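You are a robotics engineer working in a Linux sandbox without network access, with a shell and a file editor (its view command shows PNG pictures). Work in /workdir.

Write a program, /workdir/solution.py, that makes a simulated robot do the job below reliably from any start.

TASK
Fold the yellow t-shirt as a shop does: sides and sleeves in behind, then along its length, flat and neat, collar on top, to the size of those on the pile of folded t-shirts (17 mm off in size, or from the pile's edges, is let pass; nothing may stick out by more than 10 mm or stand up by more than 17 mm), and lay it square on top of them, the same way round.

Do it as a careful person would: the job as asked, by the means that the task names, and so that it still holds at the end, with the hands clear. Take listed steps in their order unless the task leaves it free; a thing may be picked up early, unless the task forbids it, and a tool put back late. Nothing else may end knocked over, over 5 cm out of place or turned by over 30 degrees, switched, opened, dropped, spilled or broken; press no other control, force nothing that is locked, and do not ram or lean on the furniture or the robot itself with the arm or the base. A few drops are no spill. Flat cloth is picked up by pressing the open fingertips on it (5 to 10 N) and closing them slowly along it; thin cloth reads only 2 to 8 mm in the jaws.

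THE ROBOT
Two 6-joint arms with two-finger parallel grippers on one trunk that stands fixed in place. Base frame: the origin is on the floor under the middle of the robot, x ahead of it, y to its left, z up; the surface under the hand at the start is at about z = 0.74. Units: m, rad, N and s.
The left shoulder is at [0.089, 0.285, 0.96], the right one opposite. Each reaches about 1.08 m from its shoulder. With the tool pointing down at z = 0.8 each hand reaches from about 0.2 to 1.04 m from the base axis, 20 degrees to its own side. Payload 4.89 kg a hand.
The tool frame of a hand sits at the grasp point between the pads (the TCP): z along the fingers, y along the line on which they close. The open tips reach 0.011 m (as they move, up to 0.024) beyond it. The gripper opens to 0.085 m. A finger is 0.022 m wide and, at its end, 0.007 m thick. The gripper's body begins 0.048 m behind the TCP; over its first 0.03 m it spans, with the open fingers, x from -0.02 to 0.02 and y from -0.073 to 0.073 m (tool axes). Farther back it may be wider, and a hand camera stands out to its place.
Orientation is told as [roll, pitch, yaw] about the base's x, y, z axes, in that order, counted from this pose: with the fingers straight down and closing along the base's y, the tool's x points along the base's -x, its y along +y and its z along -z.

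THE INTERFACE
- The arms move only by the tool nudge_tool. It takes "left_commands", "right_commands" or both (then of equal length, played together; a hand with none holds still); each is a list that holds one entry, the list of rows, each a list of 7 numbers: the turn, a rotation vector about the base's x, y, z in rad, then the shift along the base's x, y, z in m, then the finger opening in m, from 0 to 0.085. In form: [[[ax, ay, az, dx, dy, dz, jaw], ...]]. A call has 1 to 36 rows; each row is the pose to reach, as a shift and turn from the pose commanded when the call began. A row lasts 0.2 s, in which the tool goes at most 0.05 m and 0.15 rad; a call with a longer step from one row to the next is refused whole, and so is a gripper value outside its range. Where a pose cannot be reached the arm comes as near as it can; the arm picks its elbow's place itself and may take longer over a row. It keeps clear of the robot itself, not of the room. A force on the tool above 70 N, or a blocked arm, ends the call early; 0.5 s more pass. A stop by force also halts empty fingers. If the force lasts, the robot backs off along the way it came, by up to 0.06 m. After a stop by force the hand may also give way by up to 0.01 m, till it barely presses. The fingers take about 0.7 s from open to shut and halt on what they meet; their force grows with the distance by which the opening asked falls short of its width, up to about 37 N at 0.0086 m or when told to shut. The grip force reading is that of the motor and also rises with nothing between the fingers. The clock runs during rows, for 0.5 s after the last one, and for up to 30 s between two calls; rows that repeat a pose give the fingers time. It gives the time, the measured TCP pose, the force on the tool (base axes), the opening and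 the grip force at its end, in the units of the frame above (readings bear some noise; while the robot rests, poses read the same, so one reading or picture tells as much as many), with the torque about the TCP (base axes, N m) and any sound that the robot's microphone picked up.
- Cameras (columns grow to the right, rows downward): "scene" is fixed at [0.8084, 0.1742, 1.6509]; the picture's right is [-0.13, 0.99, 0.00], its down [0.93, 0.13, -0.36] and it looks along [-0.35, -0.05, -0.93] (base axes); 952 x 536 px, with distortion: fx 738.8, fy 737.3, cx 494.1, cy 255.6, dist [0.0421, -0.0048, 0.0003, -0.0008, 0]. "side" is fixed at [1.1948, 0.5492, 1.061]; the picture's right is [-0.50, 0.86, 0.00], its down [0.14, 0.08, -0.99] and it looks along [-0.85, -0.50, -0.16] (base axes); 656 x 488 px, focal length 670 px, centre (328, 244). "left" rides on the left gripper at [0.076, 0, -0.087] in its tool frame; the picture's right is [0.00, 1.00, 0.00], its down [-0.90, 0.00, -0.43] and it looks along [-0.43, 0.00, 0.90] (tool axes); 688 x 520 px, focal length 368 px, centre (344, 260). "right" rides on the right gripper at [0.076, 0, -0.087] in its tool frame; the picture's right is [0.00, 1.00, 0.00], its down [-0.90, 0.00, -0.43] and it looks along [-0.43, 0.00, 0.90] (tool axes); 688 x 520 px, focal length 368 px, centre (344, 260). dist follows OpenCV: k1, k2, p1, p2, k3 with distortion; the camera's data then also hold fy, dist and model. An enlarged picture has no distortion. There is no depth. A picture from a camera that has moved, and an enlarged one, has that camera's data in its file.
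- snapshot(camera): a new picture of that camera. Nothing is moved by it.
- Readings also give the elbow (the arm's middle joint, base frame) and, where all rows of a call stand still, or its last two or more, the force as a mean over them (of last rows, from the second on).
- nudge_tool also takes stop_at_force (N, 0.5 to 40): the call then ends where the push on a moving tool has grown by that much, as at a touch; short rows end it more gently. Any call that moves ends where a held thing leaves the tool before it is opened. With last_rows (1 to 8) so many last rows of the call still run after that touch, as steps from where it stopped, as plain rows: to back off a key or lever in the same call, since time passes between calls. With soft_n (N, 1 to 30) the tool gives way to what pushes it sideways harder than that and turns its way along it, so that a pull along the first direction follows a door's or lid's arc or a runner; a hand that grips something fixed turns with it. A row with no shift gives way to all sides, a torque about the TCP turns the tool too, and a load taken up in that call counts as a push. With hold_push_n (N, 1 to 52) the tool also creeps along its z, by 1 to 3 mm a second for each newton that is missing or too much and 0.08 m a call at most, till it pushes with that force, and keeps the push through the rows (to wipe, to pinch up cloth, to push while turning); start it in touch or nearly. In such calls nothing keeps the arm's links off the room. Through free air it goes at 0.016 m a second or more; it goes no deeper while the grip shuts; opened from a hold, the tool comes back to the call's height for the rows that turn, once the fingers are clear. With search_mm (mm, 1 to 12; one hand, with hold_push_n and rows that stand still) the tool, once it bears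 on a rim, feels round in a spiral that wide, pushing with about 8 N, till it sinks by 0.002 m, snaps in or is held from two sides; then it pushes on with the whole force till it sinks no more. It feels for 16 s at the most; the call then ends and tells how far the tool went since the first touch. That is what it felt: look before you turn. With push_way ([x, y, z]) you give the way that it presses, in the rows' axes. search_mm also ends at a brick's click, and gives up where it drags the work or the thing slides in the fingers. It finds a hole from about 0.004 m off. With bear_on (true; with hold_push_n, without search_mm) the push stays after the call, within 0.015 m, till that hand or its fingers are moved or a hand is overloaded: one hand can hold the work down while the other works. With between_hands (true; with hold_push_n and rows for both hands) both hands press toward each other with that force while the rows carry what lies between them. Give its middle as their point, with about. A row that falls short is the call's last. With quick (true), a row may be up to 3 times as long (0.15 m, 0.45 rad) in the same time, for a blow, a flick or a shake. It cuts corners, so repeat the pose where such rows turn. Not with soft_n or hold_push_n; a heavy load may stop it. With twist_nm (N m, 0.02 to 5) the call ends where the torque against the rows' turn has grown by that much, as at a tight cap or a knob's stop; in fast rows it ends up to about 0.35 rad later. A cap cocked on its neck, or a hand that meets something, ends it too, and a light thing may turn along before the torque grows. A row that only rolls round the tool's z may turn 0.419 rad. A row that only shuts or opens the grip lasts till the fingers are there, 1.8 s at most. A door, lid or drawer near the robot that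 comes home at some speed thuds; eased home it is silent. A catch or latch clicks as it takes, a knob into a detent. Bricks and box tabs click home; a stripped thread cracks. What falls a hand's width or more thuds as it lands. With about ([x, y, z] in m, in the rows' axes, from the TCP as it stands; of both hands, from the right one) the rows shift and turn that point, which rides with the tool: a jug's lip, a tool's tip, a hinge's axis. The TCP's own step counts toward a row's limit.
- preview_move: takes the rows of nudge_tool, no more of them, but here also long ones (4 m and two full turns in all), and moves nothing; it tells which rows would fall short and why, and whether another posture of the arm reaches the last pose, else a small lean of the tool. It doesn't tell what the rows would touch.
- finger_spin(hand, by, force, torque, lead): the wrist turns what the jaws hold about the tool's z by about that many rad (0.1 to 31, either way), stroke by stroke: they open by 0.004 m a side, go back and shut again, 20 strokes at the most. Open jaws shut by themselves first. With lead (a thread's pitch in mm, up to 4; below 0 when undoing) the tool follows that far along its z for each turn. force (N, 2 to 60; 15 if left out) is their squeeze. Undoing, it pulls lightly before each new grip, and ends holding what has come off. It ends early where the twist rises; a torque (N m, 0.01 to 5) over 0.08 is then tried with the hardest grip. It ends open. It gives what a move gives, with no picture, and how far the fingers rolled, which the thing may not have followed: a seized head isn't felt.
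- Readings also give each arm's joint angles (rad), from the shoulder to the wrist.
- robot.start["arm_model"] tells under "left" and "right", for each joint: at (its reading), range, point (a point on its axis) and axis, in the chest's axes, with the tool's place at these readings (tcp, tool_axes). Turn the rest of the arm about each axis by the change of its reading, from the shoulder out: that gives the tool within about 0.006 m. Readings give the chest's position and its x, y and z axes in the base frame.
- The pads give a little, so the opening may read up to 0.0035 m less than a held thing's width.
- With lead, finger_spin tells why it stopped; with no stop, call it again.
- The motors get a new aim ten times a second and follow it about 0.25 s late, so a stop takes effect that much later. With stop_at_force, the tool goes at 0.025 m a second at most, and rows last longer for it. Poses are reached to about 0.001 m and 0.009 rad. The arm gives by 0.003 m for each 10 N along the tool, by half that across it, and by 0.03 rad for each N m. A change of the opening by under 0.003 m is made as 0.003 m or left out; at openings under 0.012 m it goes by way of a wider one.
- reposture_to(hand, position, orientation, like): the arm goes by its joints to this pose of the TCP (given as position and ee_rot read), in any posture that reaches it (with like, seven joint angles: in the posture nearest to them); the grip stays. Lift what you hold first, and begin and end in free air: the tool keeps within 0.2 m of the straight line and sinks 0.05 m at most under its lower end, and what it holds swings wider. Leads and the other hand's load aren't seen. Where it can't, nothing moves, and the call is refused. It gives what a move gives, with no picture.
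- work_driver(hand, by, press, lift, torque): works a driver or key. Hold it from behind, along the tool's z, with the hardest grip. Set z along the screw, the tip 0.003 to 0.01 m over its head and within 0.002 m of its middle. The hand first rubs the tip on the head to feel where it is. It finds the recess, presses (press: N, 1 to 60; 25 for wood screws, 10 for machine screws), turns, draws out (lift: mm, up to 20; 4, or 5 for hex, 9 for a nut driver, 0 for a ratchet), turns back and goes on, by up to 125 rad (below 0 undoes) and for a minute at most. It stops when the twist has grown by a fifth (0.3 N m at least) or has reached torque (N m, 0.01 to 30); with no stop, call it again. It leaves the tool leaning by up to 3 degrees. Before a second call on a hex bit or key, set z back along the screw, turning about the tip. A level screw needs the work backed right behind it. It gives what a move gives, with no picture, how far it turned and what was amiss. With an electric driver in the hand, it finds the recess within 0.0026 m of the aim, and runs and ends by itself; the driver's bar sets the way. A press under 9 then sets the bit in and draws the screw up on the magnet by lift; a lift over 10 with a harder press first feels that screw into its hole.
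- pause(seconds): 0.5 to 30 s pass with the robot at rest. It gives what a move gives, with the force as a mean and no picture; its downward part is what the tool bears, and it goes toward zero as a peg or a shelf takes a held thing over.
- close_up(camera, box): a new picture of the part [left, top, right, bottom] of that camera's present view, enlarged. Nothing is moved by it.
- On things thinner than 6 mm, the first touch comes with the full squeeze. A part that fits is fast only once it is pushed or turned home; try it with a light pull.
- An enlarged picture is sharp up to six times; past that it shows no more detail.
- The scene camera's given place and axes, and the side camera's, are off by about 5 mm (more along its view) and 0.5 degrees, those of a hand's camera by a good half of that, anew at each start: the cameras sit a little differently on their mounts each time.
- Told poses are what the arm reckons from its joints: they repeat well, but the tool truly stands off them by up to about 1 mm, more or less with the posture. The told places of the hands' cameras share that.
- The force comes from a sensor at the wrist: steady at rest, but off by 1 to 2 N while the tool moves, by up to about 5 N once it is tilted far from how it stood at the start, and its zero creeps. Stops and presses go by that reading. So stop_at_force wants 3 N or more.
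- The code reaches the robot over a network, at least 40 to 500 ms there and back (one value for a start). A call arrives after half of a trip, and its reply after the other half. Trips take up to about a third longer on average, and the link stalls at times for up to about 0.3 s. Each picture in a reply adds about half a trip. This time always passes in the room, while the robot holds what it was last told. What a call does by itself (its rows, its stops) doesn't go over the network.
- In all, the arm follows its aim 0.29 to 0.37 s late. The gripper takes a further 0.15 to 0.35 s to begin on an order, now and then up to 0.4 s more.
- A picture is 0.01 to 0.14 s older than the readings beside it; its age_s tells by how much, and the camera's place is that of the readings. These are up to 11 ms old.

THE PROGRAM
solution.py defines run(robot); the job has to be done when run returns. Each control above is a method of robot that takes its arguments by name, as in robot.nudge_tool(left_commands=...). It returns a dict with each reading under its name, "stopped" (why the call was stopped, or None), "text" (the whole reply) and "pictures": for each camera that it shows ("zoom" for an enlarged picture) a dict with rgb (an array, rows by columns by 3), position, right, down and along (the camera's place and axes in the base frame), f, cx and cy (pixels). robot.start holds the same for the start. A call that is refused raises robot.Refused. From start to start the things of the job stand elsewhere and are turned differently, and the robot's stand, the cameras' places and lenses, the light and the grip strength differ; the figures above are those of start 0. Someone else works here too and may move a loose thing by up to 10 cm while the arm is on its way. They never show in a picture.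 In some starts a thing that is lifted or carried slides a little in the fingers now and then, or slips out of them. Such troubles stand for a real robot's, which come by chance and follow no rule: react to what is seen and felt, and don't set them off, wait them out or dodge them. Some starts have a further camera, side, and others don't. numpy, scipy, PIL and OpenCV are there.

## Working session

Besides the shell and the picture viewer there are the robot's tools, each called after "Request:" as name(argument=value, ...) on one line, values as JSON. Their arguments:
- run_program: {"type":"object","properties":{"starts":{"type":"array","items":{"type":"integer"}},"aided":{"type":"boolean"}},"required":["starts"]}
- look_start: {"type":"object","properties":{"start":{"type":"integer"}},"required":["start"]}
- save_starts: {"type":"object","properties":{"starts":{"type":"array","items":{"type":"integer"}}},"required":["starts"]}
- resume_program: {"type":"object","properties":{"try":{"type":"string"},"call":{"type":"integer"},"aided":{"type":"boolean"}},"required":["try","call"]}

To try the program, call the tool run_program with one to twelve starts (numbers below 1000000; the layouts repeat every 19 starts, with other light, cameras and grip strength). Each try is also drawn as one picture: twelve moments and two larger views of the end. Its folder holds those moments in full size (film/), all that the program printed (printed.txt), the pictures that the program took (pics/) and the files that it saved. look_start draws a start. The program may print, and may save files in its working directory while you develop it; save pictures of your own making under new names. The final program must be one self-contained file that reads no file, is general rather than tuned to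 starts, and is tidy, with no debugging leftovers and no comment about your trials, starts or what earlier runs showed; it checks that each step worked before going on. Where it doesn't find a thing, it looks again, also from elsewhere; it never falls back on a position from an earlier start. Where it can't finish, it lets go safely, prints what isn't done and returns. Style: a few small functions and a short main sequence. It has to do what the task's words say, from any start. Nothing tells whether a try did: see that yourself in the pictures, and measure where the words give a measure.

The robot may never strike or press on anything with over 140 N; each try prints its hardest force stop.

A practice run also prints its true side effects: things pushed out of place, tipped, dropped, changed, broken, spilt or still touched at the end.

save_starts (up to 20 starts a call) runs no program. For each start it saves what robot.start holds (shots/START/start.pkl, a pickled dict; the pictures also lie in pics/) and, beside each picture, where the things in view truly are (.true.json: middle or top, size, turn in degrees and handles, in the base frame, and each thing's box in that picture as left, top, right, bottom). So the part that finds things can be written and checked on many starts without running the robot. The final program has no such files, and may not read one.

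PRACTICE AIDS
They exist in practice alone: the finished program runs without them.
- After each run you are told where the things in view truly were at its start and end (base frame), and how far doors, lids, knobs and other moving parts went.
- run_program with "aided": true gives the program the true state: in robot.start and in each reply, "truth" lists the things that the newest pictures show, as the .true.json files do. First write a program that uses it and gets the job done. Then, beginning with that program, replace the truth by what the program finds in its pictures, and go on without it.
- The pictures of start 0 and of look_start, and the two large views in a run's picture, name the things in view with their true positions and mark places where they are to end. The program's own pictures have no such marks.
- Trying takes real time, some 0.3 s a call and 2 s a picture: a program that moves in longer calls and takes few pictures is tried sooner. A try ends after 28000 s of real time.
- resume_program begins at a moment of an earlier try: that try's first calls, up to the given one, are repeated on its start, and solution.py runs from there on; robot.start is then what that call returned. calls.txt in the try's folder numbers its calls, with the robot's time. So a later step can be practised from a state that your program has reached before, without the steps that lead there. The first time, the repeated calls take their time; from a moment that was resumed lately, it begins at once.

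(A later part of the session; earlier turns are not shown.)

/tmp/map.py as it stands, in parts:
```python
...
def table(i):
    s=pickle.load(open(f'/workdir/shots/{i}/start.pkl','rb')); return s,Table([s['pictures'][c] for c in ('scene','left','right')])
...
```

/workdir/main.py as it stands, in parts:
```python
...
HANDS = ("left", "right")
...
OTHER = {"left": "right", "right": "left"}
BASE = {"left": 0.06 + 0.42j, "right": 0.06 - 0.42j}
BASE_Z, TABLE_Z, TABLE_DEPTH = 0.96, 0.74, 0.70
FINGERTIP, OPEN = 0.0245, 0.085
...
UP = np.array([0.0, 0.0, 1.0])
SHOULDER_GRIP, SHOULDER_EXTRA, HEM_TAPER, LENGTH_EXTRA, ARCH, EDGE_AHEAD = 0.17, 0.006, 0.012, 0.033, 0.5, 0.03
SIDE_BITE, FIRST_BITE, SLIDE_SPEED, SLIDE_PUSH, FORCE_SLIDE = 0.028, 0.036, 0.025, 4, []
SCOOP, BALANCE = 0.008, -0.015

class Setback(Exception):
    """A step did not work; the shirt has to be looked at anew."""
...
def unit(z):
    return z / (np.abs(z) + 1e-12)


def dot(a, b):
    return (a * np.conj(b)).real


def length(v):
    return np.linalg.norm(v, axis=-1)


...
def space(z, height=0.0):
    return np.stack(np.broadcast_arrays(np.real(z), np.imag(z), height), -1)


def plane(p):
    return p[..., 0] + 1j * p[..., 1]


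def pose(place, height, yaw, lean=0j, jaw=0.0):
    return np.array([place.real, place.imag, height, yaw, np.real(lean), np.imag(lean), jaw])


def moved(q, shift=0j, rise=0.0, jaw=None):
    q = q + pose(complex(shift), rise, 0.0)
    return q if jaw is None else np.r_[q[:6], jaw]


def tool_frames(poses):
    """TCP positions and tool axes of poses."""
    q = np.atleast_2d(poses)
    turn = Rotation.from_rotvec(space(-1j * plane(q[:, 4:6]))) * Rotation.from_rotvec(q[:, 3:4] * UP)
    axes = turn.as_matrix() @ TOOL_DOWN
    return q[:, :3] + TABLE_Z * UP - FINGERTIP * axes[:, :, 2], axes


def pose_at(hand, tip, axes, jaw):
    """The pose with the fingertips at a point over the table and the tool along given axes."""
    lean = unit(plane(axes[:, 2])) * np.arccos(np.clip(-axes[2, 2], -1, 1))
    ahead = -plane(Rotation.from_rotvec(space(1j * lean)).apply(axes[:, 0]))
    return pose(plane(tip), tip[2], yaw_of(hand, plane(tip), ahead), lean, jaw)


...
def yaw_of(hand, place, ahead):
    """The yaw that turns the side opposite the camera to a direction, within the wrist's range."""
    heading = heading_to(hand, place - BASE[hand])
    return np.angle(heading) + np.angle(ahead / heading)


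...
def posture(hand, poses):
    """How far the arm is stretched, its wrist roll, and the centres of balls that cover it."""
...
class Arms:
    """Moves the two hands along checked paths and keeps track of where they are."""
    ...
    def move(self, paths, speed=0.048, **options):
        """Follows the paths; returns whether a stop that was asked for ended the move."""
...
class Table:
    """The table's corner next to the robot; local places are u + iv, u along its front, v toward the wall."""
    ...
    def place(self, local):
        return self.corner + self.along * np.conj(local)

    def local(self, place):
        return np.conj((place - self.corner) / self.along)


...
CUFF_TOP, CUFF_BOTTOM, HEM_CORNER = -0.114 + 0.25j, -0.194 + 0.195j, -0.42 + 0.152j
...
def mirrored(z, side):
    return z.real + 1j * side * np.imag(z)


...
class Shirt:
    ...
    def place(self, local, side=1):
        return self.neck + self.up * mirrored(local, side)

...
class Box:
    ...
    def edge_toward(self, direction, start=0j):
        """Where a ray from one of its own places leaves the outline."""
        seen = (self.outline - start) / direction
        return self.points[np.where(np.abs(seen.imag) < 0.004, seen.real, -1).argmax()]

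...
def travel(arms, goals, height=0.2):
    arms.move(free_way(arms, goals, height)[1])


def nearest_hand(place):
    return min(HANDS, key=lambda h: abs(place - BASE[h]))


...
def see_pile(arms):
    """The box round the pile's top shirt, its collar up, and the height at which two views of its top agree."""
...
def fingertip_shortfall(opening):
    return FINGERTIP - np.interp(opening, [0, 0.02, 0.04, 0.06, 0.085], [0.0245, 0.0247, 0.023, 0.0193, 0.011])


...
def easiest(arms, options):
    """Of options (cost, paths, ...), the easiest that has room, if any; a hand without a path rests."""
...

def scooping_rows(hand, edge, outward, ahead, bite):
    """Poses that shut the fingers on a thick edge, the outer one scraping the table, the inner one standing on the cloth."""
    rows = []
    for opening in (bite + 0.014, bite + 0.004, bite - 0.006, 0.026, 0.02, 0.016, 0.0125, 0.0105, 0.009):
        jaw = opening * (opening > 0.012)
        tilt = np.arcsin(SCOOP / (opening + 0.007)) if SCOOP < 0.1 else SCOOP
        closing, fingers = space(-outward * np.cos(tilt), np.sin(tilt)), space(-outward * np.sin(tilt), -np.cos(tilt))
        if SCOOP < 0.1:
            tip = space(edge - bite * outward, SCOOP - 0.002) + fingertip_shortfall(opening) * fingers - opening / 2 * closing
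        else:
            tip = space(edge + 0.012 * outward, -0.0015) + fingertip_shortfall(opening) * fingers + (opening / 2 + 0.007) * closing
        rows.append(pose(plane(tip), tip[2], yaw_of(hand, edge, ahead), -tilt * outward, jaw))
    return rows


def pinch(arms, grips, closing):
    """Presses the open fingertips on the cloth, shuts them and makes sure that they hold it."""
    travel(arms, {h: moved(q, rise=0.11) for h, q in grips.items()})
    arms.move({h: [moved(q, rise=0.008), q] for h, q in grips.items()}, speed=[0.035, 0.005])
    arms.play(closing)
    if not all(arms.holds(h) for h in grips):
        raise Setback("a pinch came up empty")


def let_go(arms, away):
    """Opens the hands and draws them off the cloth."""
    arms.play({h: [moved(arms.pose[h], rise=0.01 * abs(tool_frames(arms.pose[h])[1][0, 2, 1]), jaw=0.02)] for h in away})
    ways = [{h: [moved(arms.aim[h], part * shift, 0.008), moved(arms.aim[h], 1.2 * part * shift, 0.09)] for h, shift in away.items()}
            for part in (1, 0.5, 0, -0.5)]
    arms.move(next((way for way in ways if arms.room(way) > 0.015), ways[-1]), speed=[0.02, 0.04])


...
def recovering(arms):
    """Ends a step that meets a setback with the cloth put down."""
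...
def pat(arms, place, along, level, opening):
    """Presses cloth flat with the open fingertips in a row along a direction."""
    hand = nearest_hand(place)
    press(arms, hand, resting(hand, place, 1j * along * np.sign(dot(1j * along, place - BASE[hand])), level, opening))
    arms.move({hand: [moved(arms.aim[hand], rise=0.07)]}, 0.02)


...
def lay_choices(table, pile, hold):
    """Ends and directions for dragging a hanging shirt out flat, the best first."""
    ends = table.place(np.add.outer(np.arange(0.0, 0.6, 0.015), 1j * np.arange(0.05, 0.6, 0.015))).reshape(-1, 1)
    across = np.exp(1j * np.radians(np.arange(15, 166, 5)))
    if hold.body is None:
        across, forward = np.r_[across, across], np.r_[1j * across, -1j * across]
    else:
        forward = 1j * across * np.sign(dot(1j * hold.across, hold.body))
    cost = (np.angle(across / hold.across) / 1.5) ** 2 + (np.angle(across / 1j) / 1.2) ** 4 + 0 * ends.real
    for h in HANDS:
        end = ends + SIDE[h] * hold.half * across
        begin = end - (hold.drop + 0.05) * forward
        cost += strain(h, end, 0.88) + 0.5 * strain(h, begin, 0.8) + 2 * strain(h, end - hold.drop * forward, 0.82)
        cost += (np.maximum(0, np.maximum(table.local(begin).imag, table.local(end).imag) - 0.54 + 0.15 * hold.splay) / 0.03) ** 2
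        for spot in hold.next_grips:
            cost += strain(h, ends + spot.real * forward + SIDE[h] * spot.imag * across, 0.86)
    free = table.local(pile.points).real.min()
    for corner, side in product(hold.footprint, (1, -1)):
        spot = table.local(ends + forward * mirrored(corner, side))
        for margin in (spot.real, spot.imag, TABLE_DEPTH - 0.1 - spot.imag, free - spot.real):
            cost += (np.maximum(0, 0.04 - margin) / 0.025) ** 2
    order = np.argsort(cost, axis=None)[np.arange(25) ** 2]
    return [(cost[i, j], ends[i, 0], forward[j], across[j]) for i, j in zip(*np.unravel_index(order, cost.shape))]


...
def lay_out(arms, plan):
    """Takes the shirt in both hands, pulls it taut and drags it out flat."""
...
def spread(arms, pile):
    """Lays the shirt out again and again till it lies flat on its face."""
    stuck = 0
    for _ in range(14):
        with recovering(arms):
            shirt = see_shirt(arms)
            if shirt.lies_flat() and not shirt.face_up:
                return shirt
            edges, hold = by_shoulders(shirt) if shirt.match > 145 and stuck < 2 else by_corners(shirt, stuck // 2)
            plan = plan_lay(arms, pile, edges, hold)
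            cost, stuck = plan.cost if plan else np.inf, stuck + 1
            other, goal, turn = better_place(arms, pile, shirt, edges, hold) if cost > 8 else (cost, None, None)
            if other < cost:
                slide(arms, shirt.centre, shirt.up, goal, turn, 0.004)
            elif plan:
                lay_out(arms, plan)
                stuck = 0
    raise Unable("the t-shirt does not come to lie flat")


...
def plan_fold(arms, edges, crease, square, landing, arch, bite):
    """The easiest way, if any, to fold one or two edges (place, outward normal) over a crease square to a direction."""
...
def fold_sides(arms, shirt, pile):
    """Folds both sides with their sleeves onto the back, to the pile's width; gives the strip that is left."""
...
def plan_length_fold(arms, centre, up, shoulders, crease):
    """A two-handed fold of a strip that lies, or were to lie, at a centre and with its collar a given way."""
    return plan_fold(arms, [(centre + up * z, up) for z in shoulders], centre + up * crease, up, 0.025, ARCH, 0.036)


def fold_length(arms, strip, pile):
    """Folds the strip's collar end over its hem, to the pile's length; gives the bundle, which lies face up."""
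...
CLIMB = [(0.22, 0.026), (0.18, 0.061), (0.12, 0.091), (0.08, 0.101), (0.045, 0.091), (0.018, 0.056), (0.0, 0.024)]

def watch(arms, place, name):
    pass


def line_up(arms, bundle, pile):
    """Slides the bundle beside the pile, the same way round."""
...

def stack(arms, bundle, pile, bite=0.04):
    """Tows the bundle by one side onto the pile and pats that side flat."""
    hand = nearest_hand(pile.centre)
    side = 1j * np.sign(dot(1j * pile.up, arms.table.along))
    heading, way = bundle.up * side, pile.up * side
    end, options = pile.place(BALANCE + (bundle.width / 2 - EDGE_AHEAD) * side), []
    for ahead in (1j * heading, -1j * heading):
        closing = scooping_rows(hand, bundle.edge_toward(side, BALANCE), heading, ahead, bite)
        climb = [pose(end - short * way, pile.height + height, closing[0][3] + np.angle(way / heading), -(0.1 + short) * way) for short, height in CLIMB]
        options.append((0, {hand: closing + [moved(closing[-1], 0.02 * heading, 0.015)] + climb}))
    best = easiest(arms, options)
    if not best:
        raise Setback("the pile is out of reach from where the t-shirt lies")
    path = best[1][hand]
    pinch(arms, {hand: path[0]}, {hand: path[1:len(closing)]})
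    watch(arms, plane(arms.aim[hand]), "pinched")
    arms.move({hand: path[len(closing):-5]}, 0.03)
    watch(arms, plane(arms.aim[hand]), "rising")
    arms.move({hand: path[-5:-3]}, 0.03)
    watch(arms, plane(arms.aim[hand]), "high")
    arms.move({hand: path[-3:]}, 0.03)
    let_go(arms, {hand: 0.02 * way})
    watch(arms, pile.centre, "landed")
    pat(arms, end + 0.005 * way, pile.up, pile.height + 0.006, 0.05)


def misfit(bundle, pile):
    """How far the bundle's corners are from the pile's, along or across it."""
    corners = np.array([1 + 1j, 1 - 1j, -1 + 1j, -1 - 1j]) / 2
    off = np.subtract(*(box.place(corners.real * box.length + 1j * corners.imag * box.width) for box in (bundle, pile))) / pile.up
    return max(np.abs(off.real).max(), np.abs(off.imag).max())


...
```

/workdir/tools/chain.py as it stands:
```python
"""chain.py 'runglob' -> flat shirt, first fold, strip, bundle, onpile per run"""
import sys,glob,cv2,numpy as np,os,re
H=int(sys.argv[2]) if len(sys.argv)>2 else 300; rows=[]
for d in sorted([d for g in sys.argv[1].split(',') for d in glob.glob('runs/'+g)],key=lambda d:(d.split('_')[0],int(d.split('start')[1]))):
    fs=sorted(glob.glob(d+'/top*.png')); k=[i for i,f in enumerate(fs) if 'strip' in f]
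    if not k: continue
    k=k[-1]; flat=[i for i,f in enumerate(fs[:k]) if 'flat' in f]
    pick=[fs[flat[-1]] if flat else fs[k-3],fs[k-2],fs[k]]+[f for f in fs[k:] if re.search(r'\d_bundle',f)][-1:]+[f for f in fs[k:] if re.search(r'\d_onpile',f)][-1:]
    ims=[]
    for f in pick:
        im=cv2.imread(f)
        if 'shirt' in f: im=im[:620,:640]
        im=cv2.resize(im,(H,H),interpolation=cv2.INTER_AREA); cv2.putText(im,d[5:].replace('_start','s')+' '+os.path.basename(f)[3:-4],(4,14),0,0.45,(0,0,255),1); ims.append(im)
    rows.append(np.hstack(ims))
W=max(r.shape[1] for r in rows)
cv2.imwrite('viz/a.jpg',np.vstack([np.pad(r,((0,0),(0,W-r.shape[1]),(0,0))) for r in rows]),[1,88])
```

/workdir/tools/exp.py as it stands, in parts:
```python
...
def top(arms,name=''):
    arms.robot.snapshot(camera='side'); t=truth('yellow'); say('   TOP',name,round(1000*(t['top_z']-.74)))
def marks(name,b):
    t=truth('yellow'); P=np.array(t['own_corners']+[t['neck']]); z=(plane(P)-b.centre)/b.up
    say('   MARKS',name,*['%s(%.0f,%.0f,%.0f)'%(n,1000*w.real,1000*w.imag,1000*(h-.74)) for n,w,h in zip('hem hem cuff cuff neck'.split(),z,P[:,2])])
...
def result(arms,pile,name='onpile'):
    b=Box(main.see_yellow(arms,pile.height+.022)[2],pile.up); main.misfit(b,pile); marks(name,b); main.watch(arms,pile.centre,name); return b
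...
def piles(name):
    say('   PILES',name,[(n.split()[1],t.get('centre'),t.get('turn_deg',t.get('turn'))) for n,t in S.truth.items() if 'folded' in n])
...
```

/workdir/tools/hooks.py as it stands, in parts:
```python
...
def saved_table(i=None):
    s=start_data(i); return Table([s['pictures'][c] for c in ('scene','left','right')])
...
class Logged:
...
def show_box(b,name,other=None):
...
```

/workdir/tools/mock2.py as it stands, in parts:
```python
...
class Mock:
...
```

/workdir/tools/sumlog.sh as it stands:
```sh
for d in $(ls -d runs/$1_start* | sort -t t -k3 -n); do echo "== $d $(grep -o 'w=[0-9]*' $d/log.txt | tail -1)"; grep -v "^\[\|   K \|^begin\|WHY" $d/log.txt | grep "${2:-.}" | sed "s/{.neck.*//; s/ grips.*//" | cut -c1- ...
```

```bash
cd /workdir && python3 - <<'EOF'
import re
s=open('main.py').read()
s=s.replace("SHOULDER_GRIP, SHOULDER_EXTRA, HEM_TAPER, LENGTH_EXTRA, ARCH, EDGE_AHEAD = 0.17, 0.006, 0.012, 0.033, 0.5, 0.03","SHOULDER_GRIP, SHOULDER_EXTRA, HEM_TAPER, LENGTH_EXTRA, ARCH, EDGE_AHEAD = 0.17, 0.002, 0.018, 0.034, 0.5, 0.008")
s=s.replace("SIDE_BITE, FIRST_BITE, SLIDE_SPEED, SLIDE_PUSH, FORCE_SLIDE = 0.028, 0.036, 0.025, 4, []","SIDE_BITE, FIRST_BITE, SLIDE_SPEED, SLIDE_PUSH, FORCE_SLIDE = 0.018, 0.026, 0.025, 4, []")
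s=s.replace("SCOOP, BALANCE = 0.008, -0.015","BALANCE = -0.015")
a=s.index("def scooping_rows"); b=s.index("def pinch(")
s=s[:a]+'''def scooping_rows(hand, edge, outward, ahead):
    """Poses that shut the fingers on a thick edge, the outer one scraping the table, the inner one standing on the cloth."""
    rows = []
    for opening in np.r_[np.linspace(0.034, 0.013, 6), 0.0105, 0.009]:
        tilt = np.arcsin(0.008 / (opening + 0.007))
        closing, fingers = space(-outward * np.cos(tilt), np.sin(tilt)), space(-outward * np.sin(tilt), -np.cos(tilt))
        tip = space(edge - 0.022 * outward, 0.006) + fingertip_shortfall(opening) * fingers - opening / 2 * closing
        rows.append(pose(plane(tip), tip[2], yaw_of(hand, edge, ahead), -tilt * outward, opening * (opening > 0.012)))
    return rows


'''+s[b:]
a=s.index("CLIMB = "); b=s.index("def watch")
s=s[:a]+"CLIMB = [(0.21, 0.041), (0.17, 0.071), (0.12, 0.083), (0.055, 0.083), (0.024, 0.064), (0.008, 0.044), (0.0, 0.024)]\n\n\n"+s[b:]
a=s.index("def stack("); b=s.index("def misfit")
s=s[:a]+'''def stack(arms, bundle, pile):
    """Tows the bundle by one side onto the pile."""
    hand = nearest_hand(pile.centre)
    side = 1j * np.sign(dot(1j * pile.up, arms.table.along))
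    heading, way, pull = bundle.up * side, pile.up * side, pile.up * unit(0.13 * side - BALANCE)
    end, options = pile.place(0.003 + (pile.width / 2 + 0.004 - EDGE_AHEAD) * side), []
    for ahead in (1j * heading, -1j * heading):
        closing = scooping_rows(hand, bundle.edge_toward(side), heading, ahead)
        climb = [pose(end - short * pull, pile.height + height, closing[0][3] + np.angle(way / heading), -(0.1 + short) * way) for short, height in CLIMB]
        options.append((0, {hand: closing + [moved(closing[-1], 0.02 * heading, 0.015)] + climb}))
    best = easiest(arms, options)
    if not best:
        raise Setback("the pile is out of reach from where the t-shirt lies")
    path = best[1][hand]
    pinch(arms, {hand: path[0]}, {hand: path[1:len(closing)]})
    arms.move({hand: path[len(closing):]}, 0.045)
    let_go(arms, {hand: 0.02 * way})
    return side


'''+s[b:]
s=s.replace("""            elif plan:
                lay_out(arms, plan)
                stuck = 0
""","""            elif plan:
                stuck = 0
                lay_out(arms, plan)
""")
s=s.replace("""        cost += (np.maximum(0, np.maximum(table.local(begin).imag, table.local(end).imag) - 0.54 + 0.15 * hold.splay) / 0.03) ** 2
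""","""        cost += (np.maximum(0, np.maximum(table.local(begin).imag, table.local(end).imag) - 0.54 + 0.15 * hold.splay) / 0.03) ** 2
        cost += (np.maximum(0, 0.27 - begin.real) / 0.03) ** 2
""")
# faster rotations
a=s.index("def tool_frames"); b=s.index("def pose_at")
s=s[:a]+'''def tool_frames(poses):
    """TCP positions and tool axes of poses."""
    q = np.atleast_2d(poses)
    lean, ahead = plane(q[:, 4:6]), np.exp(1j * q[:, 3])
    way, cos, sin = unit(lean), np.cos(np.abs(lean)), np.sin(np.abs(lean))
    axes = np.stack([space(flat + (cos - 1) * dot(flat, way) * way, sin * dot(flat, way)) for flat in (-ahead, 1j * ahead)]
                    + [space(sin * way, -cos)], -1)
    return q[:, :3] + TABLE_Z * UP - FINGERTIP * axes[:, :, 2], axes


'''+s[b:]
open('main.py','w').write(s)
EOF
python3 - <<'EOF'
import sys; sys.path[:0]=['/workdir','/workdir/tools']
import numpy as np, main, main_v35 as old, timeit
q=np.random.randn(30,7)*.5
print(abs(main.tool_frames(q)[1]-old.tool_frames(q)[1]).max())
for m in (main,old):
    print(timeit.timeit(lambda:m.tool_frames(q),number=500)/500*1e3, timeit.timeit(lambda:m.posture('left',q),number=500)/500*1e3,timeit.timeit(lambda:m.posture('left',q[0]),number=500)/500*1e3)
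EOF
bash tools/sumlog.sh 027 'SLIDE\|SHIRT\|PRINT' | cut -c1-70 | head -90
```

```text
9.85211912052364e-13
0.042205350000585895 0.22290503999829525 0.19445878000260564
0.05328287799784448 0.23607478800113313 0.18295511000178521
== runs/027_start2 w=1401
   SHIRT area 0.035 up False score 98 
   SHIRT area 0.103 up True score 221 
   SHIRT area 0.138 up False score 249 
   SHIRT area 0.138 up True score 299 
   SHIRT area 0.140 up False score 265 
   SHIRT area 0.112 up False score 190 
   SHIRT area 0.076 up False score 118 
   SLIDE (0.12+0.23j) (0.34+0.22j) 2.04
   SLIDE (0.63+0.15j) (0.64+0.16j) -0.02
== runs/027_start3 w=1417
   SHIRT area 0.034 up False score 100 
   SHIRT area 0.100 up True score 212 
   SHIRT area 0.133 up False score 264 
   SHIRT area 0.138 up True score 326 
   SHIRT area 0.139 up False score 275 
   SHIRT area 0.112 up False score 192 
   SHIRT area 0.077 up False score 120 
   SLIDE (0.12+0.18j) (0.43+0.15j) 1.86
   SLIDE (0.71+0.21j) (0.72+0.22j) -0.03
== runs/027_start6 w=945
   SHIRT area 0.036 up False score 97 
   PRINT Setback: a hand fell short of its aim
   SHIRT area 0.107 up False score 196 
   PRINT Setback: a hand fell short of its aim
   SHIRT area 0.132 up True score 228 
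   SHIRT area 0.095 up False score 256 
   PRINT Setback: a hand fell short of its aim
   SHIRT area 0.129 up True score 157 
   SHIRT area 0.147 up False score 266 
   SHIRT area 0.109 up False score 176 
   PRINT Setback: a fold is out of reach
   SHIRT area 0.109 up False score 172 
   PRINT Setback: a fold is out of reach
   SHIRT area 0.109 up False score 178 
   PRINT Setback: a fold is out of reach
   SHIRT area 0.109 up False score 178 
   PRINT Setback: a fold is out of reach
   SHIRT area 0.109 up False score 175 
   PRINT Setback: the sides do not lie folded in
== runs/027_start8 w=1197
   SHIRT area 0.035 up False score 96 
   PRINT Setback: a hand fell short of its aim
   PRINT Setback: a hand fell short of its aim
   SHIRT area 0.109 up False score 251 
   SLIDE (0.27+0.23j) (0.22+0.22j) 0.52
   SHIRT area 0.106 up False score 240 
   SHIRT area 0.105 up False score 116 
   PRINT Setback: stopped in row 1 (left hand): the arm was blocked (a
   SHIRT area 0.050 up False score 126 
   PRINT Setback: a hand fell short of its aim
   SHIRT area 0.103 up False score 204 
   PRINT Setback: a hand fell short of its aim
   SHIRT area 0.102 up False score 156 
   PRINT Setback: a hand fell short of its aim
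   SHIRT area 0.080 up False score 114 
   PRINT Setback: a hand fell short of its aim
   SHIRT area 0.092 up False score 121 
   PRINT Setback: a hand fell short of its aim
   PRINT Setback: a hand fell short of its aim
   PRINT Setback: a hand fell short of its aim
   PRINT Setback: a hand fell short of its aim
   PRINT Setback: a hand fell short of its aim
== runs/027_start13 w=1102
   SHIRT area 0.036 up False score 98 
   SHIRT area 0.105 up True score 231 
   SHIRT area 0.138 up False score 271 
   SHIRT area 0.107 up False score 183 
   SHIRT area 0.083 up False score 128 
   SHIRT area 0.081 up False score 121 
   SLIDE (0.24+0.27j) (0.23+0.24j) -0.05
   SLIDE (0.1+0.23j) (0.38+0.1j) 1.25
   PRINT Setback: a pinch came up empty
== runs/027_start21 w=1471
   SHIRT area 0.035 up False score 101 
   SHIRT area 0.103 up True score 246 
   SHIRT area 0.138 up False score 230 
   SHIRT area 0.144 up True score 328 
   SHIRT area 0.137 up False score 239 
   SHIRT area 0.108 up False score 144 
   SHIRT area 0.078 up False score 101 
   SLIDE (0.23+0.27j) (0.23+0.24j) 0.0
   SLIDE (0.09+0.22j) (0.34+0.23j) 1.98
   SLIDE (0.62+0.18j) (0.63+0.17j) 0.02
```

```bash
cd /workdir && python3 - <<'EOF'
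s=open('main.py').read(); o=open('tools/main_v35.py').read()
a=s.index("def tool_frames"); b=s.index("def pose_at")
s=s[:a]+o[o.index("def tool_frames"):o.index("def pose_at")]+s[b:]
open('main.py','w').write(s)
EOF
cat > tools/feas.py <<'EOF'
import sys,pickle; sys.path.insert(0,'/workdir/tools')
from hooks import *
import hooks; hooks.say=lambda *a:None
from mock2 import Mock
import importlib, main_v35 as M
def plans(arms,centre,up):
    neck=centre+.2*up; out=[]
    for side in (1,-1):
        P=lambda z:neck+up*mirrored(z,side)
        square=1j*side*up*np.exp(-.04j*side)
        edges=[(P(.45*CUFF_TOP+.55*CUFF_BOTTOM),square*np.exp(.6j*side)),(P(HEM_CORNER+.02),square)]
        out.append(M.plan_fold(arms,edges,P(-.026+.095j),square,.016,.8,.018))
    out.append(M.plan_length_fold(arms,neck-.21*up,up,[.195+.074j,.195-.074j],.21-.255))
    return [(round(float(p[0]),2),round(max(length(np.array(q)[:,4:6])[0] for q in p[1].values()),2)) if p else None for p in out]
for st in map(int,sys.argv[1:]):
    m=Mock(st,[]); arms=M.Arms(m,saved_table(st)); R={}
    M.travel(arms,{})
    for u in (.16,.22,.28,.34,.40):
        for v in (.12,.18,.24,.30,.36):
            for a in range(0,360,30):
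                R[u,v,a]=plans(arms,arms.table.place(u+1j*v),arms.table.along*np.exp(-1j*np.radians(a)))
    pickle.dump(R,open(f'/tmp/feas{st}.pkl','wb'))
EOF
(nohup python3 tools/feas.py 5 6 8 7 13 > /tmp/feas.log 2>&1 &)
cat > solution.py <<'EOF'
import sys; sys.path.insert(0,'/workdir/tools')
from exp import *
def run(robot):
    robot=Logged(robot)
    arms = Arms(robot, Table([robot.start["pictures"][camera] for camera in ("scene", *HANDS)]))
    with recovering(arms):
        pile = main.see_pile(arms)
        shirt = main.spread(arms, pile)
        strip = main.fold_sides(arms, shirt, pile)
        bundle = main.fold_length(arms, strip, pile); marks('bundle',bundle)
        pile = main.see_pile(arms); piles('before')
        bundle=main.line_up(arms,bundle,pile); show_box(bundle,'lined'); marks('lined',bundle)
        side=main.stack(arms, bundle, pile)
        result(arms,pile); piles('after')
        main.pat(arms,pile.place((pile.width/2-.012)*side),pile.up,pile.height+.006,.05); top(arms)
        main.pat(arms,pile.place(-.06+.065*side),pile.up,pile.height+.006,.05); top(arms)
        main.pat(arms,pile.place(-.06-.065*side),pile.up,pile.height+.006,.05); top(arms)
        result(arms,pile); piles('end')
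    main.travel(arms,{})
EOF
sleep 20; cat /tmp/feas.log
```

```text
(no output)
```

Request:
run_program(starts=[0,1,4,10,14,16], aided=true)

```text
start 0: the program ran to its end; ended at 358 s after 150 calls; force stops 0; side effects: none; picture: runs/036_start0/film.png
truly, at the start (base frame, m): yellow t-shirt middle [0.686, 0.063, 0.766], its own corners (two of the hem, then the upper outer ends) [[0.696, 0.046, 0.741], [0.706, 0.113, 0.741], [0.712, 0.154, 0.745], [0.691, -0.036, 0.741]], the middle of its top edge [0.759, 0.152, 0.741], 24% lying open; folded blue t-shirt middle [0.931, 0.26, 0.771], turned -137.0 degrees
truly, at the end (base frame, m): yellow t-shirt middle [0.886, 0.235, 0.782], its own corners (two of the hem, then the upper outer ends) [[0.854, 0.129, 0.748], [0.818, 0.136, 0.757], [0.897, 0.151, 0.791], [0.946, 0.3, 0.795]], the middle of its top edge [0.981, 0.183, 0.783], 36% lying open

start 1: the program ran to its end; ended at 299 s after 141 calls; force stops 0; side effects: none; picture: runs/036_start1/film.png
truly, at the start (base frame, m): yellow t-shirt middle [0.739, 0.079, 0.766], its own corners (two of the hem, then the upper outer ends) [[0.742, 0.06, 0.741], [0.776, 0.118, 0.741], [0.797, 0.155, 0.745], [0.707, -0.015, 0.741]], the middle of its top edge [0.839, 0.135, 0.741], 24% lying open; folded blue t-shirt middle [0.946, 0.327, 0.771], turned -128.0 degrees
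truly, at the end (base frame, m): yellow t-shirt middle [0.905, 0.292, 0.782], its own corners (two of the hem, then the upper outer ends) [[0.884, 0.199, 0.755], [0.84, 0.175, 0.754], [0.922, 0.264, 0.789], [0.948, 0.266, 0.783]], the middle of its top edge [1.007, 0.277, 0.783], 30% lying open

start 4: the program ran to its end; ended at 414 s after 173 calls; force stops 0; side effects: none; picture: runs/036_start4/film.png
truly, at the start (base frame, m): yellow t-shirt middle [0.712, -0.006, 0.766], its own corners (two of the hem, then the upper outer ends) [[0.713, -0.025, 0.741], [0.751, 0.03, 0.741], [0.775, 0.065, 0.745], [0.673, -0.097, 0.741]], the middle of its top edge [0.816, 0.043, 0.741], 24% lying open
truly, at the end (base frame, m): yellow t-shirt middle [0.879, 0.216, 0.785], its own corners (two of the hem, then the upper outer ends) [[0.858, 0.119, 0.747], [0.837, 0.122, 0.747], [0.84, 0.154, 0.758], [0.901, 0.294, 0.802]], the middle of its top edge [0.989, 0.184, 0.783], 33% lying open

start 10: the program ran to its end; ended at 405 s after 165 calls; force stops 0; side effects: none; picture: runs/036_start10/film.png
truly, at the start (base frame, m): yellow t-shirt middle [0.639, 0.127, 0.766], its own corners (two of the hem, then the upper outer ends) [[0.65, 0.111, 0.741], [0.654, 0.178, 0.741], [0.656, 0.22, 0.745], [0.653, 0.029, 0.741]], the middle of its top edge [0.703, 0.222, 0.741], 24% lying open
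truly, at the end (base frame, m): yellow t-shirt middle [0.889, 0.19, 0.782], its own corners (two of the hem, then the upper outer ends) [[0.92, 0.14, 0.752], [0.852, 0.096, 0.769], [0.874, 0.181, 0.806], [0.896, 0.184, 0.798]], the middle of its top edge [0.97, 0.144, 0.784], 30% lying open

start 14: the program crashed; ended at 421 s after 176 calls; force stops 0; side effects: none; picture: runs/036_start14/film.png
truly, at the start (base frame, m): yellow t-shirt middle [0.572, 0.233, 0.766], its own corners (two of the hem, then the upper outer ends) [[0.582, 0.217, 0.741], [0.589, 0.284, 0.741], [0.592, 0.326, 0.745], [0.582, 0.134, 0.741]], the middle of its top edge [0.64, 0.326, 0.741], 24% lying open; folded blue t-shirt middle [0.863, 0.312, 0.771], turned -148.0 degrees
truly, at the end (base frame, m): yellow t-shirt middle [0.59, 0.071, 0.745], its own corners (two of the hem, then the upper outer ends) [[0.513, -0.13, 0.748], [0.321, 0.1, 0.749], [0.551, 0.306, 0.745], [0.765, -0.052, 0.741]], the middle of its top edge [0.752, 0.16, 0.742], 92% lying open; folded blue t-shirt middle [0.863, 0.312, 0.771], turned -148.0 degrees; folded green t-shirt middle [0.869, 0.304, 0.75], turned -151.0 degrees; cotton reel middle [0.954, 0.593, 0.758], turned 45.0 degrees; plastic bobbin middle [0.907, 0.645, 0.746], turned 45.0 degrees
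Traceback (most recent call last):
  File "solution.py", line 8, in run
    shirt = main.spread(arms, pile)
  File "/workdir/main.py", line 873, in spread
    raise Unable("the t-shirt does not come to lie flat")
main.Unable: the t-shirt does not come to lie flat

start 16: the program ran to its end; ended at 539 s after 244 calls; force stops 0; side effects: none; picture: runs/036_start16/film.png
truly, at the start (base frame, m): yellow t-shirt middle [0.718, 0.028, 0.766], its own corners (two of the hem, then the upper outer ends) [[0.719, 0.009, 0.741], [0.758, 0.063, 0.741], [0.782, 0.098, 0.745], [0.677, -0.062, 0.741]], the middle of its top edge [0.823, 0.074, 0.741], 24% lying open; folded blue t-shirt middle [0.931, 0.263, 0.771], turned -120.0 degrees; folded green t-shirt middle [0.946, 0.264, 0.75], turned -122.0 degrees
truly, at the end (base frame, m): yellow t-shirt middle [0.939, 0.274, 0.794], its own corners (two of the hem, then the upper outer ends) [[0.997, 0.266, 0.791], [0.962, 0.253, 0.792], [0.936, 0.258, 0.79], [0.955, 0.305, 0.79]], the middle of its top edge [1.032, 0.226, 0.783], 29% lying open
```

```bash
cd /workdir; bash tools/sumlog.sh 036 'BOX\|RESULT\|TOP\|PRINT\|MARKS' | cut -c1-130; python3 tools/chain.py '036*' 300
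```

```text
== runs/036_start0 w=1434
   PRINT Setback: a pinch came up empty
   BOX strip 0.430 x 0.176 extent [-0.223 -0.095  0.092] top 0.783 local (0.27+0.272j)
   BOX bundle 0.220 x 0.188 extent [-0.111 -0.097  0.099] top 0.777 local (0.118+0.24j)
   MARKS bundle hem(56,-3,8) hem(48,-44,12) cuff(23,33,26) cuff(-56,41,10) neck(94,-21,2)
   BOX lined 0.219 x 0.186 extent [-0.111 -0.097  0.101] top 0.777 local (0.358+0.256j)
   MARKS lined hem(59,2,10) hem(55,-39,11) cuff(27,38,23) cuff(-49,46,9) neck(99,-14,2)
   BOX onpile 0.164 x 0.320 extent [-0.132 -0.163  0.162] top 0.818 local (0.612+0.286j)
   RESULT off (up,side) mm (18.3-50.6j) turn -12.1 misfit 136
   MARKS onpile hem(48,-90,8) hem(24,-116,17) cuff(51,-42,51) cuff(-52,77,54) neck(67,47,43)
   TOP  78
   TOP  77
   TOP  71
   BOX onpile 0.172 x 0.318 extent [-0.129 -0.162  0.16 ] top 0.811 local (0.612+0.282j)
   RESULT off (up,side) mm (14-50.9j) turn -15.0 misfit 139
   MARKS onpile hem(56,-86,8) hem(33,-115,17) cuff(57,-38,51) cuff(-52,75,55) neck(68,51,43)
== runs/036_start1 w=1238
   BOX strip 0.436 x 0.175 extent [-0.223 -0.096  0.092] top 0.785 local (0.285+0.255j)
   BOX bundle 0.215 x 0.181 extent [-0.109 -0.092  0.099] top 0.781 local (0.127+0.218j)
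   MARKS bundle hem(44,-1,15) hem(58,-26,14) cuff(14,41,20) cuff(5,28,15) neck(98,11,2)
   BOX lined 0.217 x 0.186 extent [-0.111 -0.095  0.099] top 0.780 local (0.421+0.229j)
   MARKS lined hem(44,-1,14) hem(57,-31,9) cuff(13,41,19) cuff(4,28,12) neck(97,9,2)
   BOX onpile 0.202 x 0.236 extent [-0.107 -0.175  0.12 ] top 0.831 local (0.692+0.187j)
   RESULT off (up,side) mm (-4.4-24.4j) turn 14.0 misfit 75
   MARKS onpile hem(7,-123,15) hem(-23,-163,14) cuff(16,-46,49) cuff(38,-37,42) neck(89,-2,43)
   TOP  89
   TOP  89
   TOP  86
   BOX onpile 0.195 x 0.232 extent [-0.11  -0.178  0.117] top 0.826 local (0.689+0.188j)
   RESULT off (up,side) mm (-3.4-27.3j) turn 11.3 misfit 72
   MARKS onpile hem(12,-120,15) hem(-17,-161,14) cuff(17,-45,49) cuff(40,-31,43) neck(88,4,43)
== runs/036_start4 w=1700
   BOX strip 0.436 x 0.175 extent [-0.222 -0.103  0.09 ] top 0.782 local (0.253+0.257j)
   BOX bundle 0.223 x 0.179 extent [-0.113 -0.091  0.093] top 0.782 local (0.083+0.199j)
   MARKS bundle hem(47,-5,7) hem(44,-24,7) cuff(11,-17,7) cuff(-51,42,30) neck(106,7,-1)
   BOX lined 0.228 x 0.179 extent [-0.115 -0.093  0.093] top 0.780 local (0.331+0.285j)
   MARKS lined hem(47,-8,7) hem(42,-28,8) cuff(8,-22,7) cuff(-56,37,26) neck(106,5,2)
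   BOX onpile 0.231 x 0.271 extent [-0.116 -0.14   0.138] top 0.819 local (0.587+0.215j)
   RESULT off (up,side) mm (-16.4-33j) turn -5.5 misfit 92
   MARKS onpile hem(47,-91,8) hem(29,-102,7) cuff(11,-75,19) cuff(-33,74,67) neck(105,42,43)
   TOP  76
   TOP  76
   TOP  75
   BOX onpile 0.147 x 0.245 extent [-0.169 -0.15   0.125] top 0.815 local (0.607+0.26j)
   RESULT off (up,side) mm (31.5-21.7j) turn -0.3 misfit 66
   MARKS onpile hem(-9,-106,7) hem(-28,-116,7) cuff(-44,-87,18) cuff(-73,62,62) neck(62,22,43)
== runs/036_start10 w=1695
   BOX strip 0.441 x 0.179 extent [-0.224 -0.093  0.093] top 0.792 local (0.268+0.267j)
   BOX bundle 0.207 x 0.181 extent [-0.105 -0.094  0.096] top 0.786 local (0.126+0.27j)
   MARKS bundle hem(75,11,15) hem(47,-28,18) cuff(-25,-15,32) cuff(-28,2,6) neck(95,-3,7)
   BOX lined 0.207 x 0.185 extent [-0.104 -0.097  0.096] top 0.780 local (0.338+0.369j)
   MARKS lined hem(72,9,15) hem(44,-30,14) cuff(-28,-15,27) cuff(-29,1,5) neck(93,-2,10)
   BOX onpile 0.141 x 0.287 extent [-0.144 -0.151  0.145] top 0.824 local (0.582+0.33j)
   RESULT off (up,side) mm (30.7-58.9j) turn -2.5 misfit 117
   MARKS onpile hem(15,-30,14) hem(-16,-105,31) cuff(-43,-15,74) cuff(-30,-3,59) neck(53,2,46)
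   TOP  84
   TOP  84
   TOP  81
   BOX onpile 0.147 x 0.281 extent [-0.138 -0.146  0.142] top 0.821 local (0.575+0.326j)
   RESULT off (up,side) mm (25.3-65.4j) turn -7.1 misfit 126
   MARKS onpile hem(22,-22,12) hem(-5,-98,29) cuff(-40,-17,66) cuff(-24,-1,58) neck(59,12,44)
== runs/036_start14 w=1870
== runs/036_start16 w=2150
   BOX strip 0.422 x 0.175 extent [-0.221 -0.093  0.109] top 0.784 local (0.27+0.27j)
   BOX bundle 0.238 x 0.184 extent [-0.121 -0.095  0.098] top 0.781 local (0.089+0.165j)
   MARKS bundle hem(36,11,9) hem(7,-0,14) cuff(-22,-7,14) cuff(-19,28,9) neck(112,13,1)
   BOX lined 0.239 x 0.185 extent [-0.121 -0.094  0.094] top 0.779 local (0.361+0.253j)
   MARKS lined hem(32,21,9) hem(3,9,9) cuff(-23,0,9) cuff(-23,36,9) neck(108,20,2)
   BOX onpile 0.229 x 0.198 extent [-0.116 -0.105  0.101] top 0.830 local (0.663+0.179j)
   RESULT off (up,side) mm (0.6+2.8j) turn 5.5 misfit 24
   MARKS onpile hem(41,25,52) hem(16,-3,52) cuff(-10,-10,50) cuff(-14,40,50) neck(90,5,43)
   TOP  80
   TOP  80
   TOP  79
   BOX onpile 0.231 x 0.197 extent [-0.117 -0.103  0.101] top 0.819 local (0.662+0.179j)
   RESULT off (up,side) mm (-0.1+1.7j) turn 4.8 misfit 22
   MARKS onpile hem(42,26,51) hem(17,-2,52) cuff(-9,-9,50) cuff(-14,41,50) neck(91,7,43)
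```

View /workdir/viz/a.jpg

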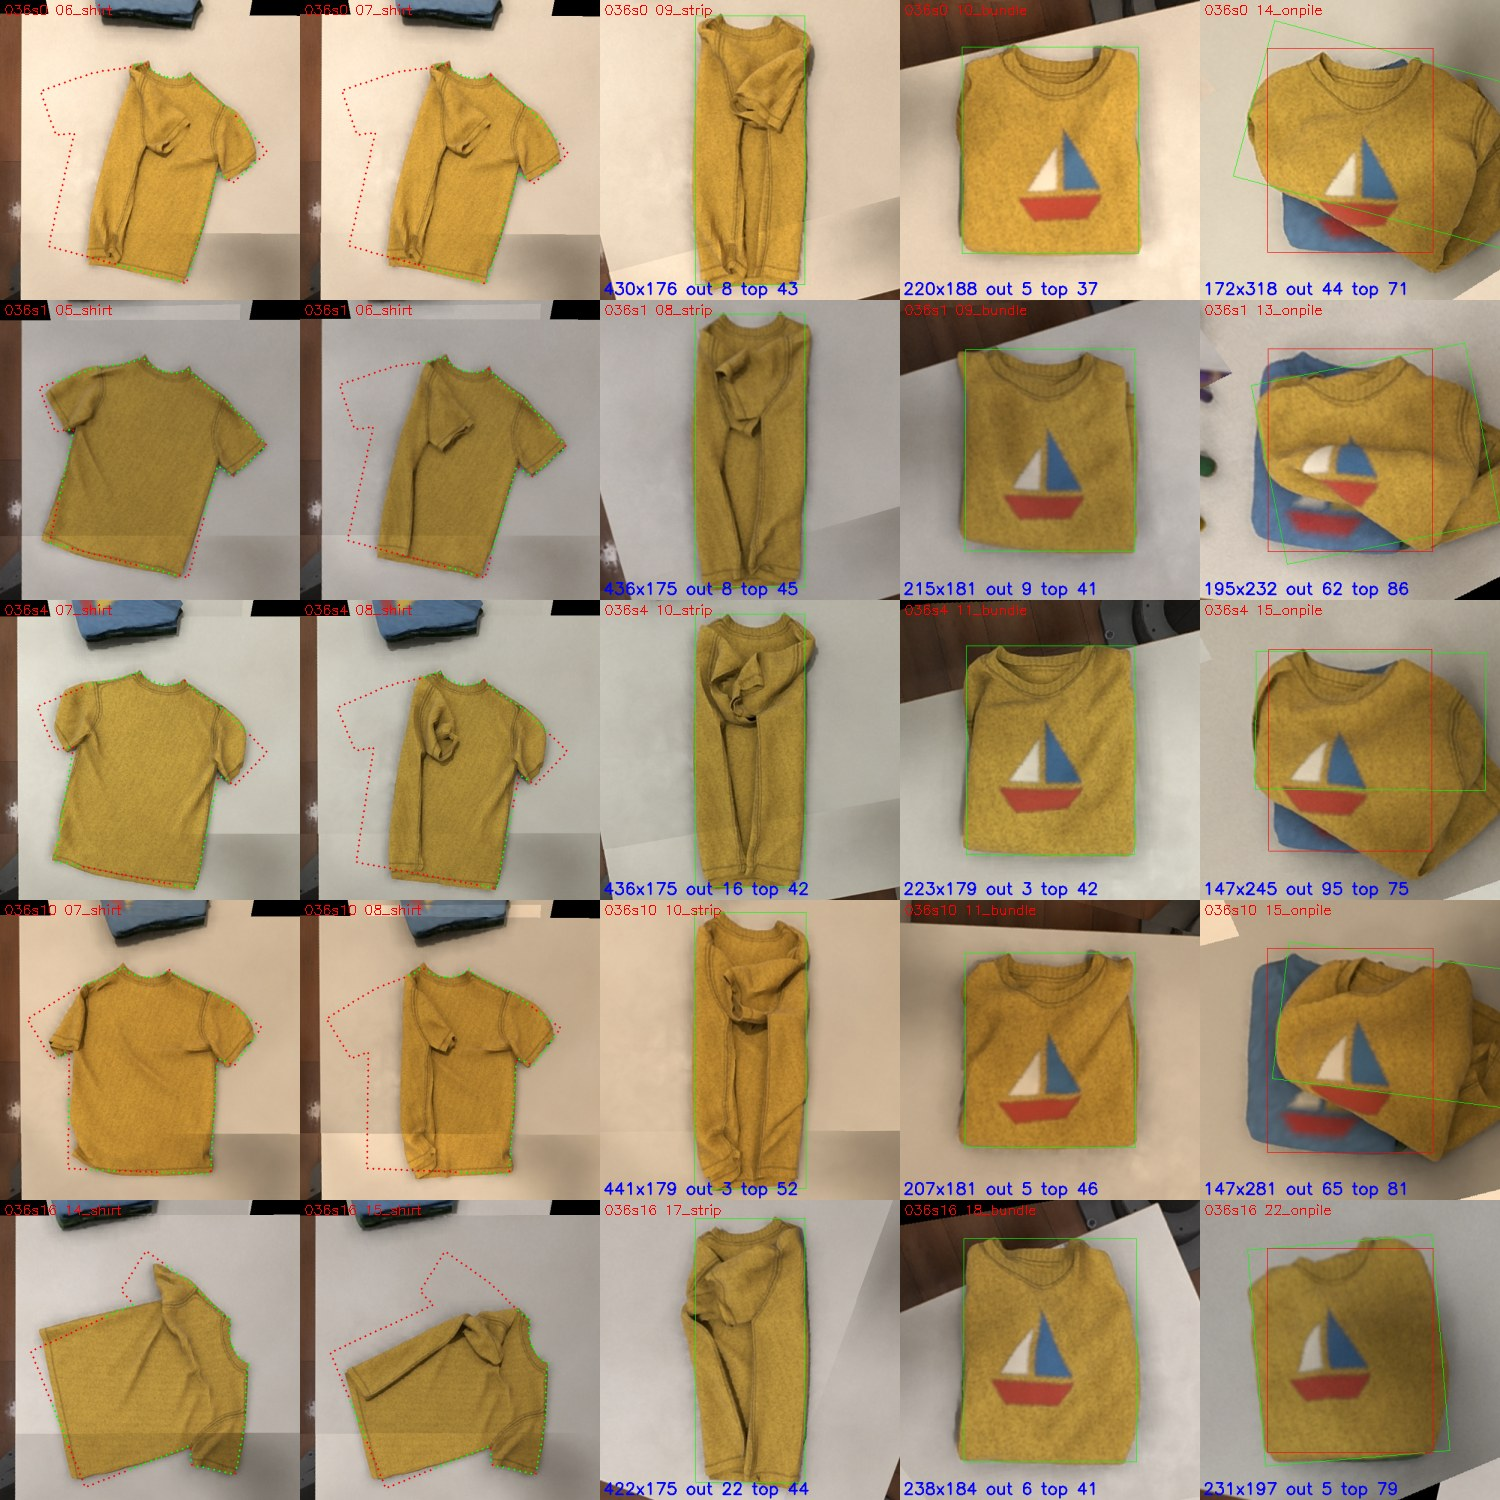

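```bash
cd /workdir && for s in 0 1 4 10 16; do echo s$s $(grep "pinch<stack" runs/036_start$s/log.txt | tail -1 | cut -c1-140); grep PILES runs/036_start$s/log.txt | cut -c1-150 | sed -n '1p;3p'; done; python3 - <<'EOF'
import sys; sys.path.insert(0,'tools')
from hooks import *
import json,glob,re
for st in range(19):
    t=saved_table(st); L=None
    for f in sorted(glob.glob(f'runs/*_start{st}/log.txt')):
        for l in open(f):
            m=re.match(r'   PILE (\S+) local (\S+) yaw (\S+)',l)
            if m and L is None: L=(complex(m[1]),1j*np.exp(1j*np.radians(float(m[3]))))
    if L is None:
        for f in glob.glob(f'shots/{st}/pics/*.true.json'):
            for x in json.load(open(f))['things']:
                if 'blue' in x['name']: c=x.get('centre'); L=(complex(c[0],c[1]),1j*np.exp(1j*np.radians(x.get('turn_deg',x.get('turn')))))
    if L is None: print(st,None); continue
    c,up=L; h=nearest_hand(c); side=1j*np.sign(dot(1j*up,t.along))
    D=lambda z,h=h:abs(c+up*z-BASE[h])
    th={x['name']:np.round((complex(*x['centre'][:2])-c)/up/side*1j,2) for f in glob.glob(f'shots/{st}/pics/*.true.json') for x in json.load(open(f))['things'] if 'shirt' not in x['name'] and 'centre' in x}
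    print(st,h[0],np.round(t.local(c),2),'up %.0f'%np.degrees(np.angle(np.conj(up/t.along))),'edge %.2f centre %.2f | obl edge %.2f c %.2f | far side %.2f | other: near side %.2f near fold corner %.2f'%(D(.15),D(.26),D(.15-.09*side),D(.26-.15*side),D(.09*side),D(-.09*side,OTHER[h]),D(-.11-.09*side,OTHER[h])),list(th.values()))
EOF
```

```text
s0 [120 t=296.0 w=1191] pinch<stack | l [0.7759, 0.1159, 0.7673] F[-1.2, 0.3, 4.0] j0.0043
   PILES before [('blue', [0.931, 0.26, 0.771], None), ('green', [0.939, 0.254, 0.75], None)]
   PILES end [('blue', [0.931, 0.26, 0.771], None), ('green', [0.939, 0.254, 0.75], None)]
s1 [111 t=242.3 w=972] pinch<stack | l [0.8249, 0.1577, 0.7658] F[-1.1, 1.0, 0.9] j0.0045
   PILES before [('blue', [0.946, 0.327, 0.771], None), ('green', [0.961, 0.325, 0.75], None)]
   PILES end [('blue', [0.964, 0.345, 0.771], None), ('green', [0.968, 0.333, 0.75], None)]
s4 [143 t=353.9 w=1516] pinch<stack | l [0.7916, 0.0565, 0.7677] F[-0.5, -1.0, 4.6] j0.0049
   PILES before [('blue', [0.916, 0.231, 0.771], None), ('green', [0.932, 0.232, 0.75], None)]
   PILES end [('blue', [0.919, 0.235, 0.771], None), ('green', [0.934, 0.234, 0.75], None)]
s10 [135 t=341.0 w=1494] pinch<stack | l [0.8224, 0.0476, 0.7656] F[-0.1, 0.1, 1.3] j0.002
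   PILES before [('blue', [0.926, 0.241, 0.771], None), ('green', [0.942, 0.242, 0.75], None)]
   PILES end [('blue', [0.944, 0.266, 0.771], None), ('green', [0.95, 0.255, 0.75], None)]
s16 [214 t=486.0 w=1997] pinch<stack | l [0.841, 0.0669, 0.7675] F[0.2, -0.9, 3.1] j0.0068
   PILES before [('blue', [0.947, 0.262, 0.771], None), ('green', [0.951, 0.265, 0.75], None)]
   PILES end [('blue', [0.95, 0.265, 0.771], None), ('green', [0.952, 0.266, 0.75], None)]
0 l (0.66+0.27j) up 92 edge 1.01 centre 1.10 | obl edge 0.96 c 1.04 | far side 0.94 | other: near side 1.02 near fold corner 1.01 []
1 l (0.72+0.19j) up 82 edge 1.02 centre 1.12 | obl edge 0.98 c 1.07 | far side 0.94 | other: near side 1.07 near fold corner 1.05 []
2 l (0.64+0.16j) up 74 edge 0.92 centre 1.03 | obl edge 0.90 c 0.99 | far side 0.82 | other: near side 0.99 near fold corner 0.96 []
3 l (0.72+0.22j) up 100 edge 1.02 centre 1.11 | obl edge 0.96 c 1.02 | far side 0.99 | other: near side 1.08 near fold corner 1.09 []
4 l (0.62+0.22j) up 78 edge 1.01 centre 1.12 | obl edge 0.99 c 1.08 | far side 0.91 | other: near side 0.99 near fold corner 0.96 []
5 None
6 r (0.72+0.24j) up 81 edge 0.92 centre 0.94 | obl edge 0.83 c 0.79 | far side 1.01 | other: near side 1.02 near fold corner 0.94 []
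7 None
8 r (0.69+0.27j) up 103 edge 0.92 centre 0.93 | obl edge 0.83 c 0.78 | far side 1.01 | other: near side 1.24 near fold corner 1.18 []
9 None
10 l (0.63+0.28j) up 75 edge 1.03 centre 1.13 | obl edge 1.01 c 1.11 | far side 0.92 | other: near side 1.01 near fold corner 0.97 []AttributeError: 'NoneType' object has no attribute 'radians'

The above exception was the direct cause of the following exception:

Traceback (most recent call last):
  File "<stdin>", line 13, in <module>
TypeError: loop of ufunc does not support argument 0 of type NoneType which has no callable radians method
```

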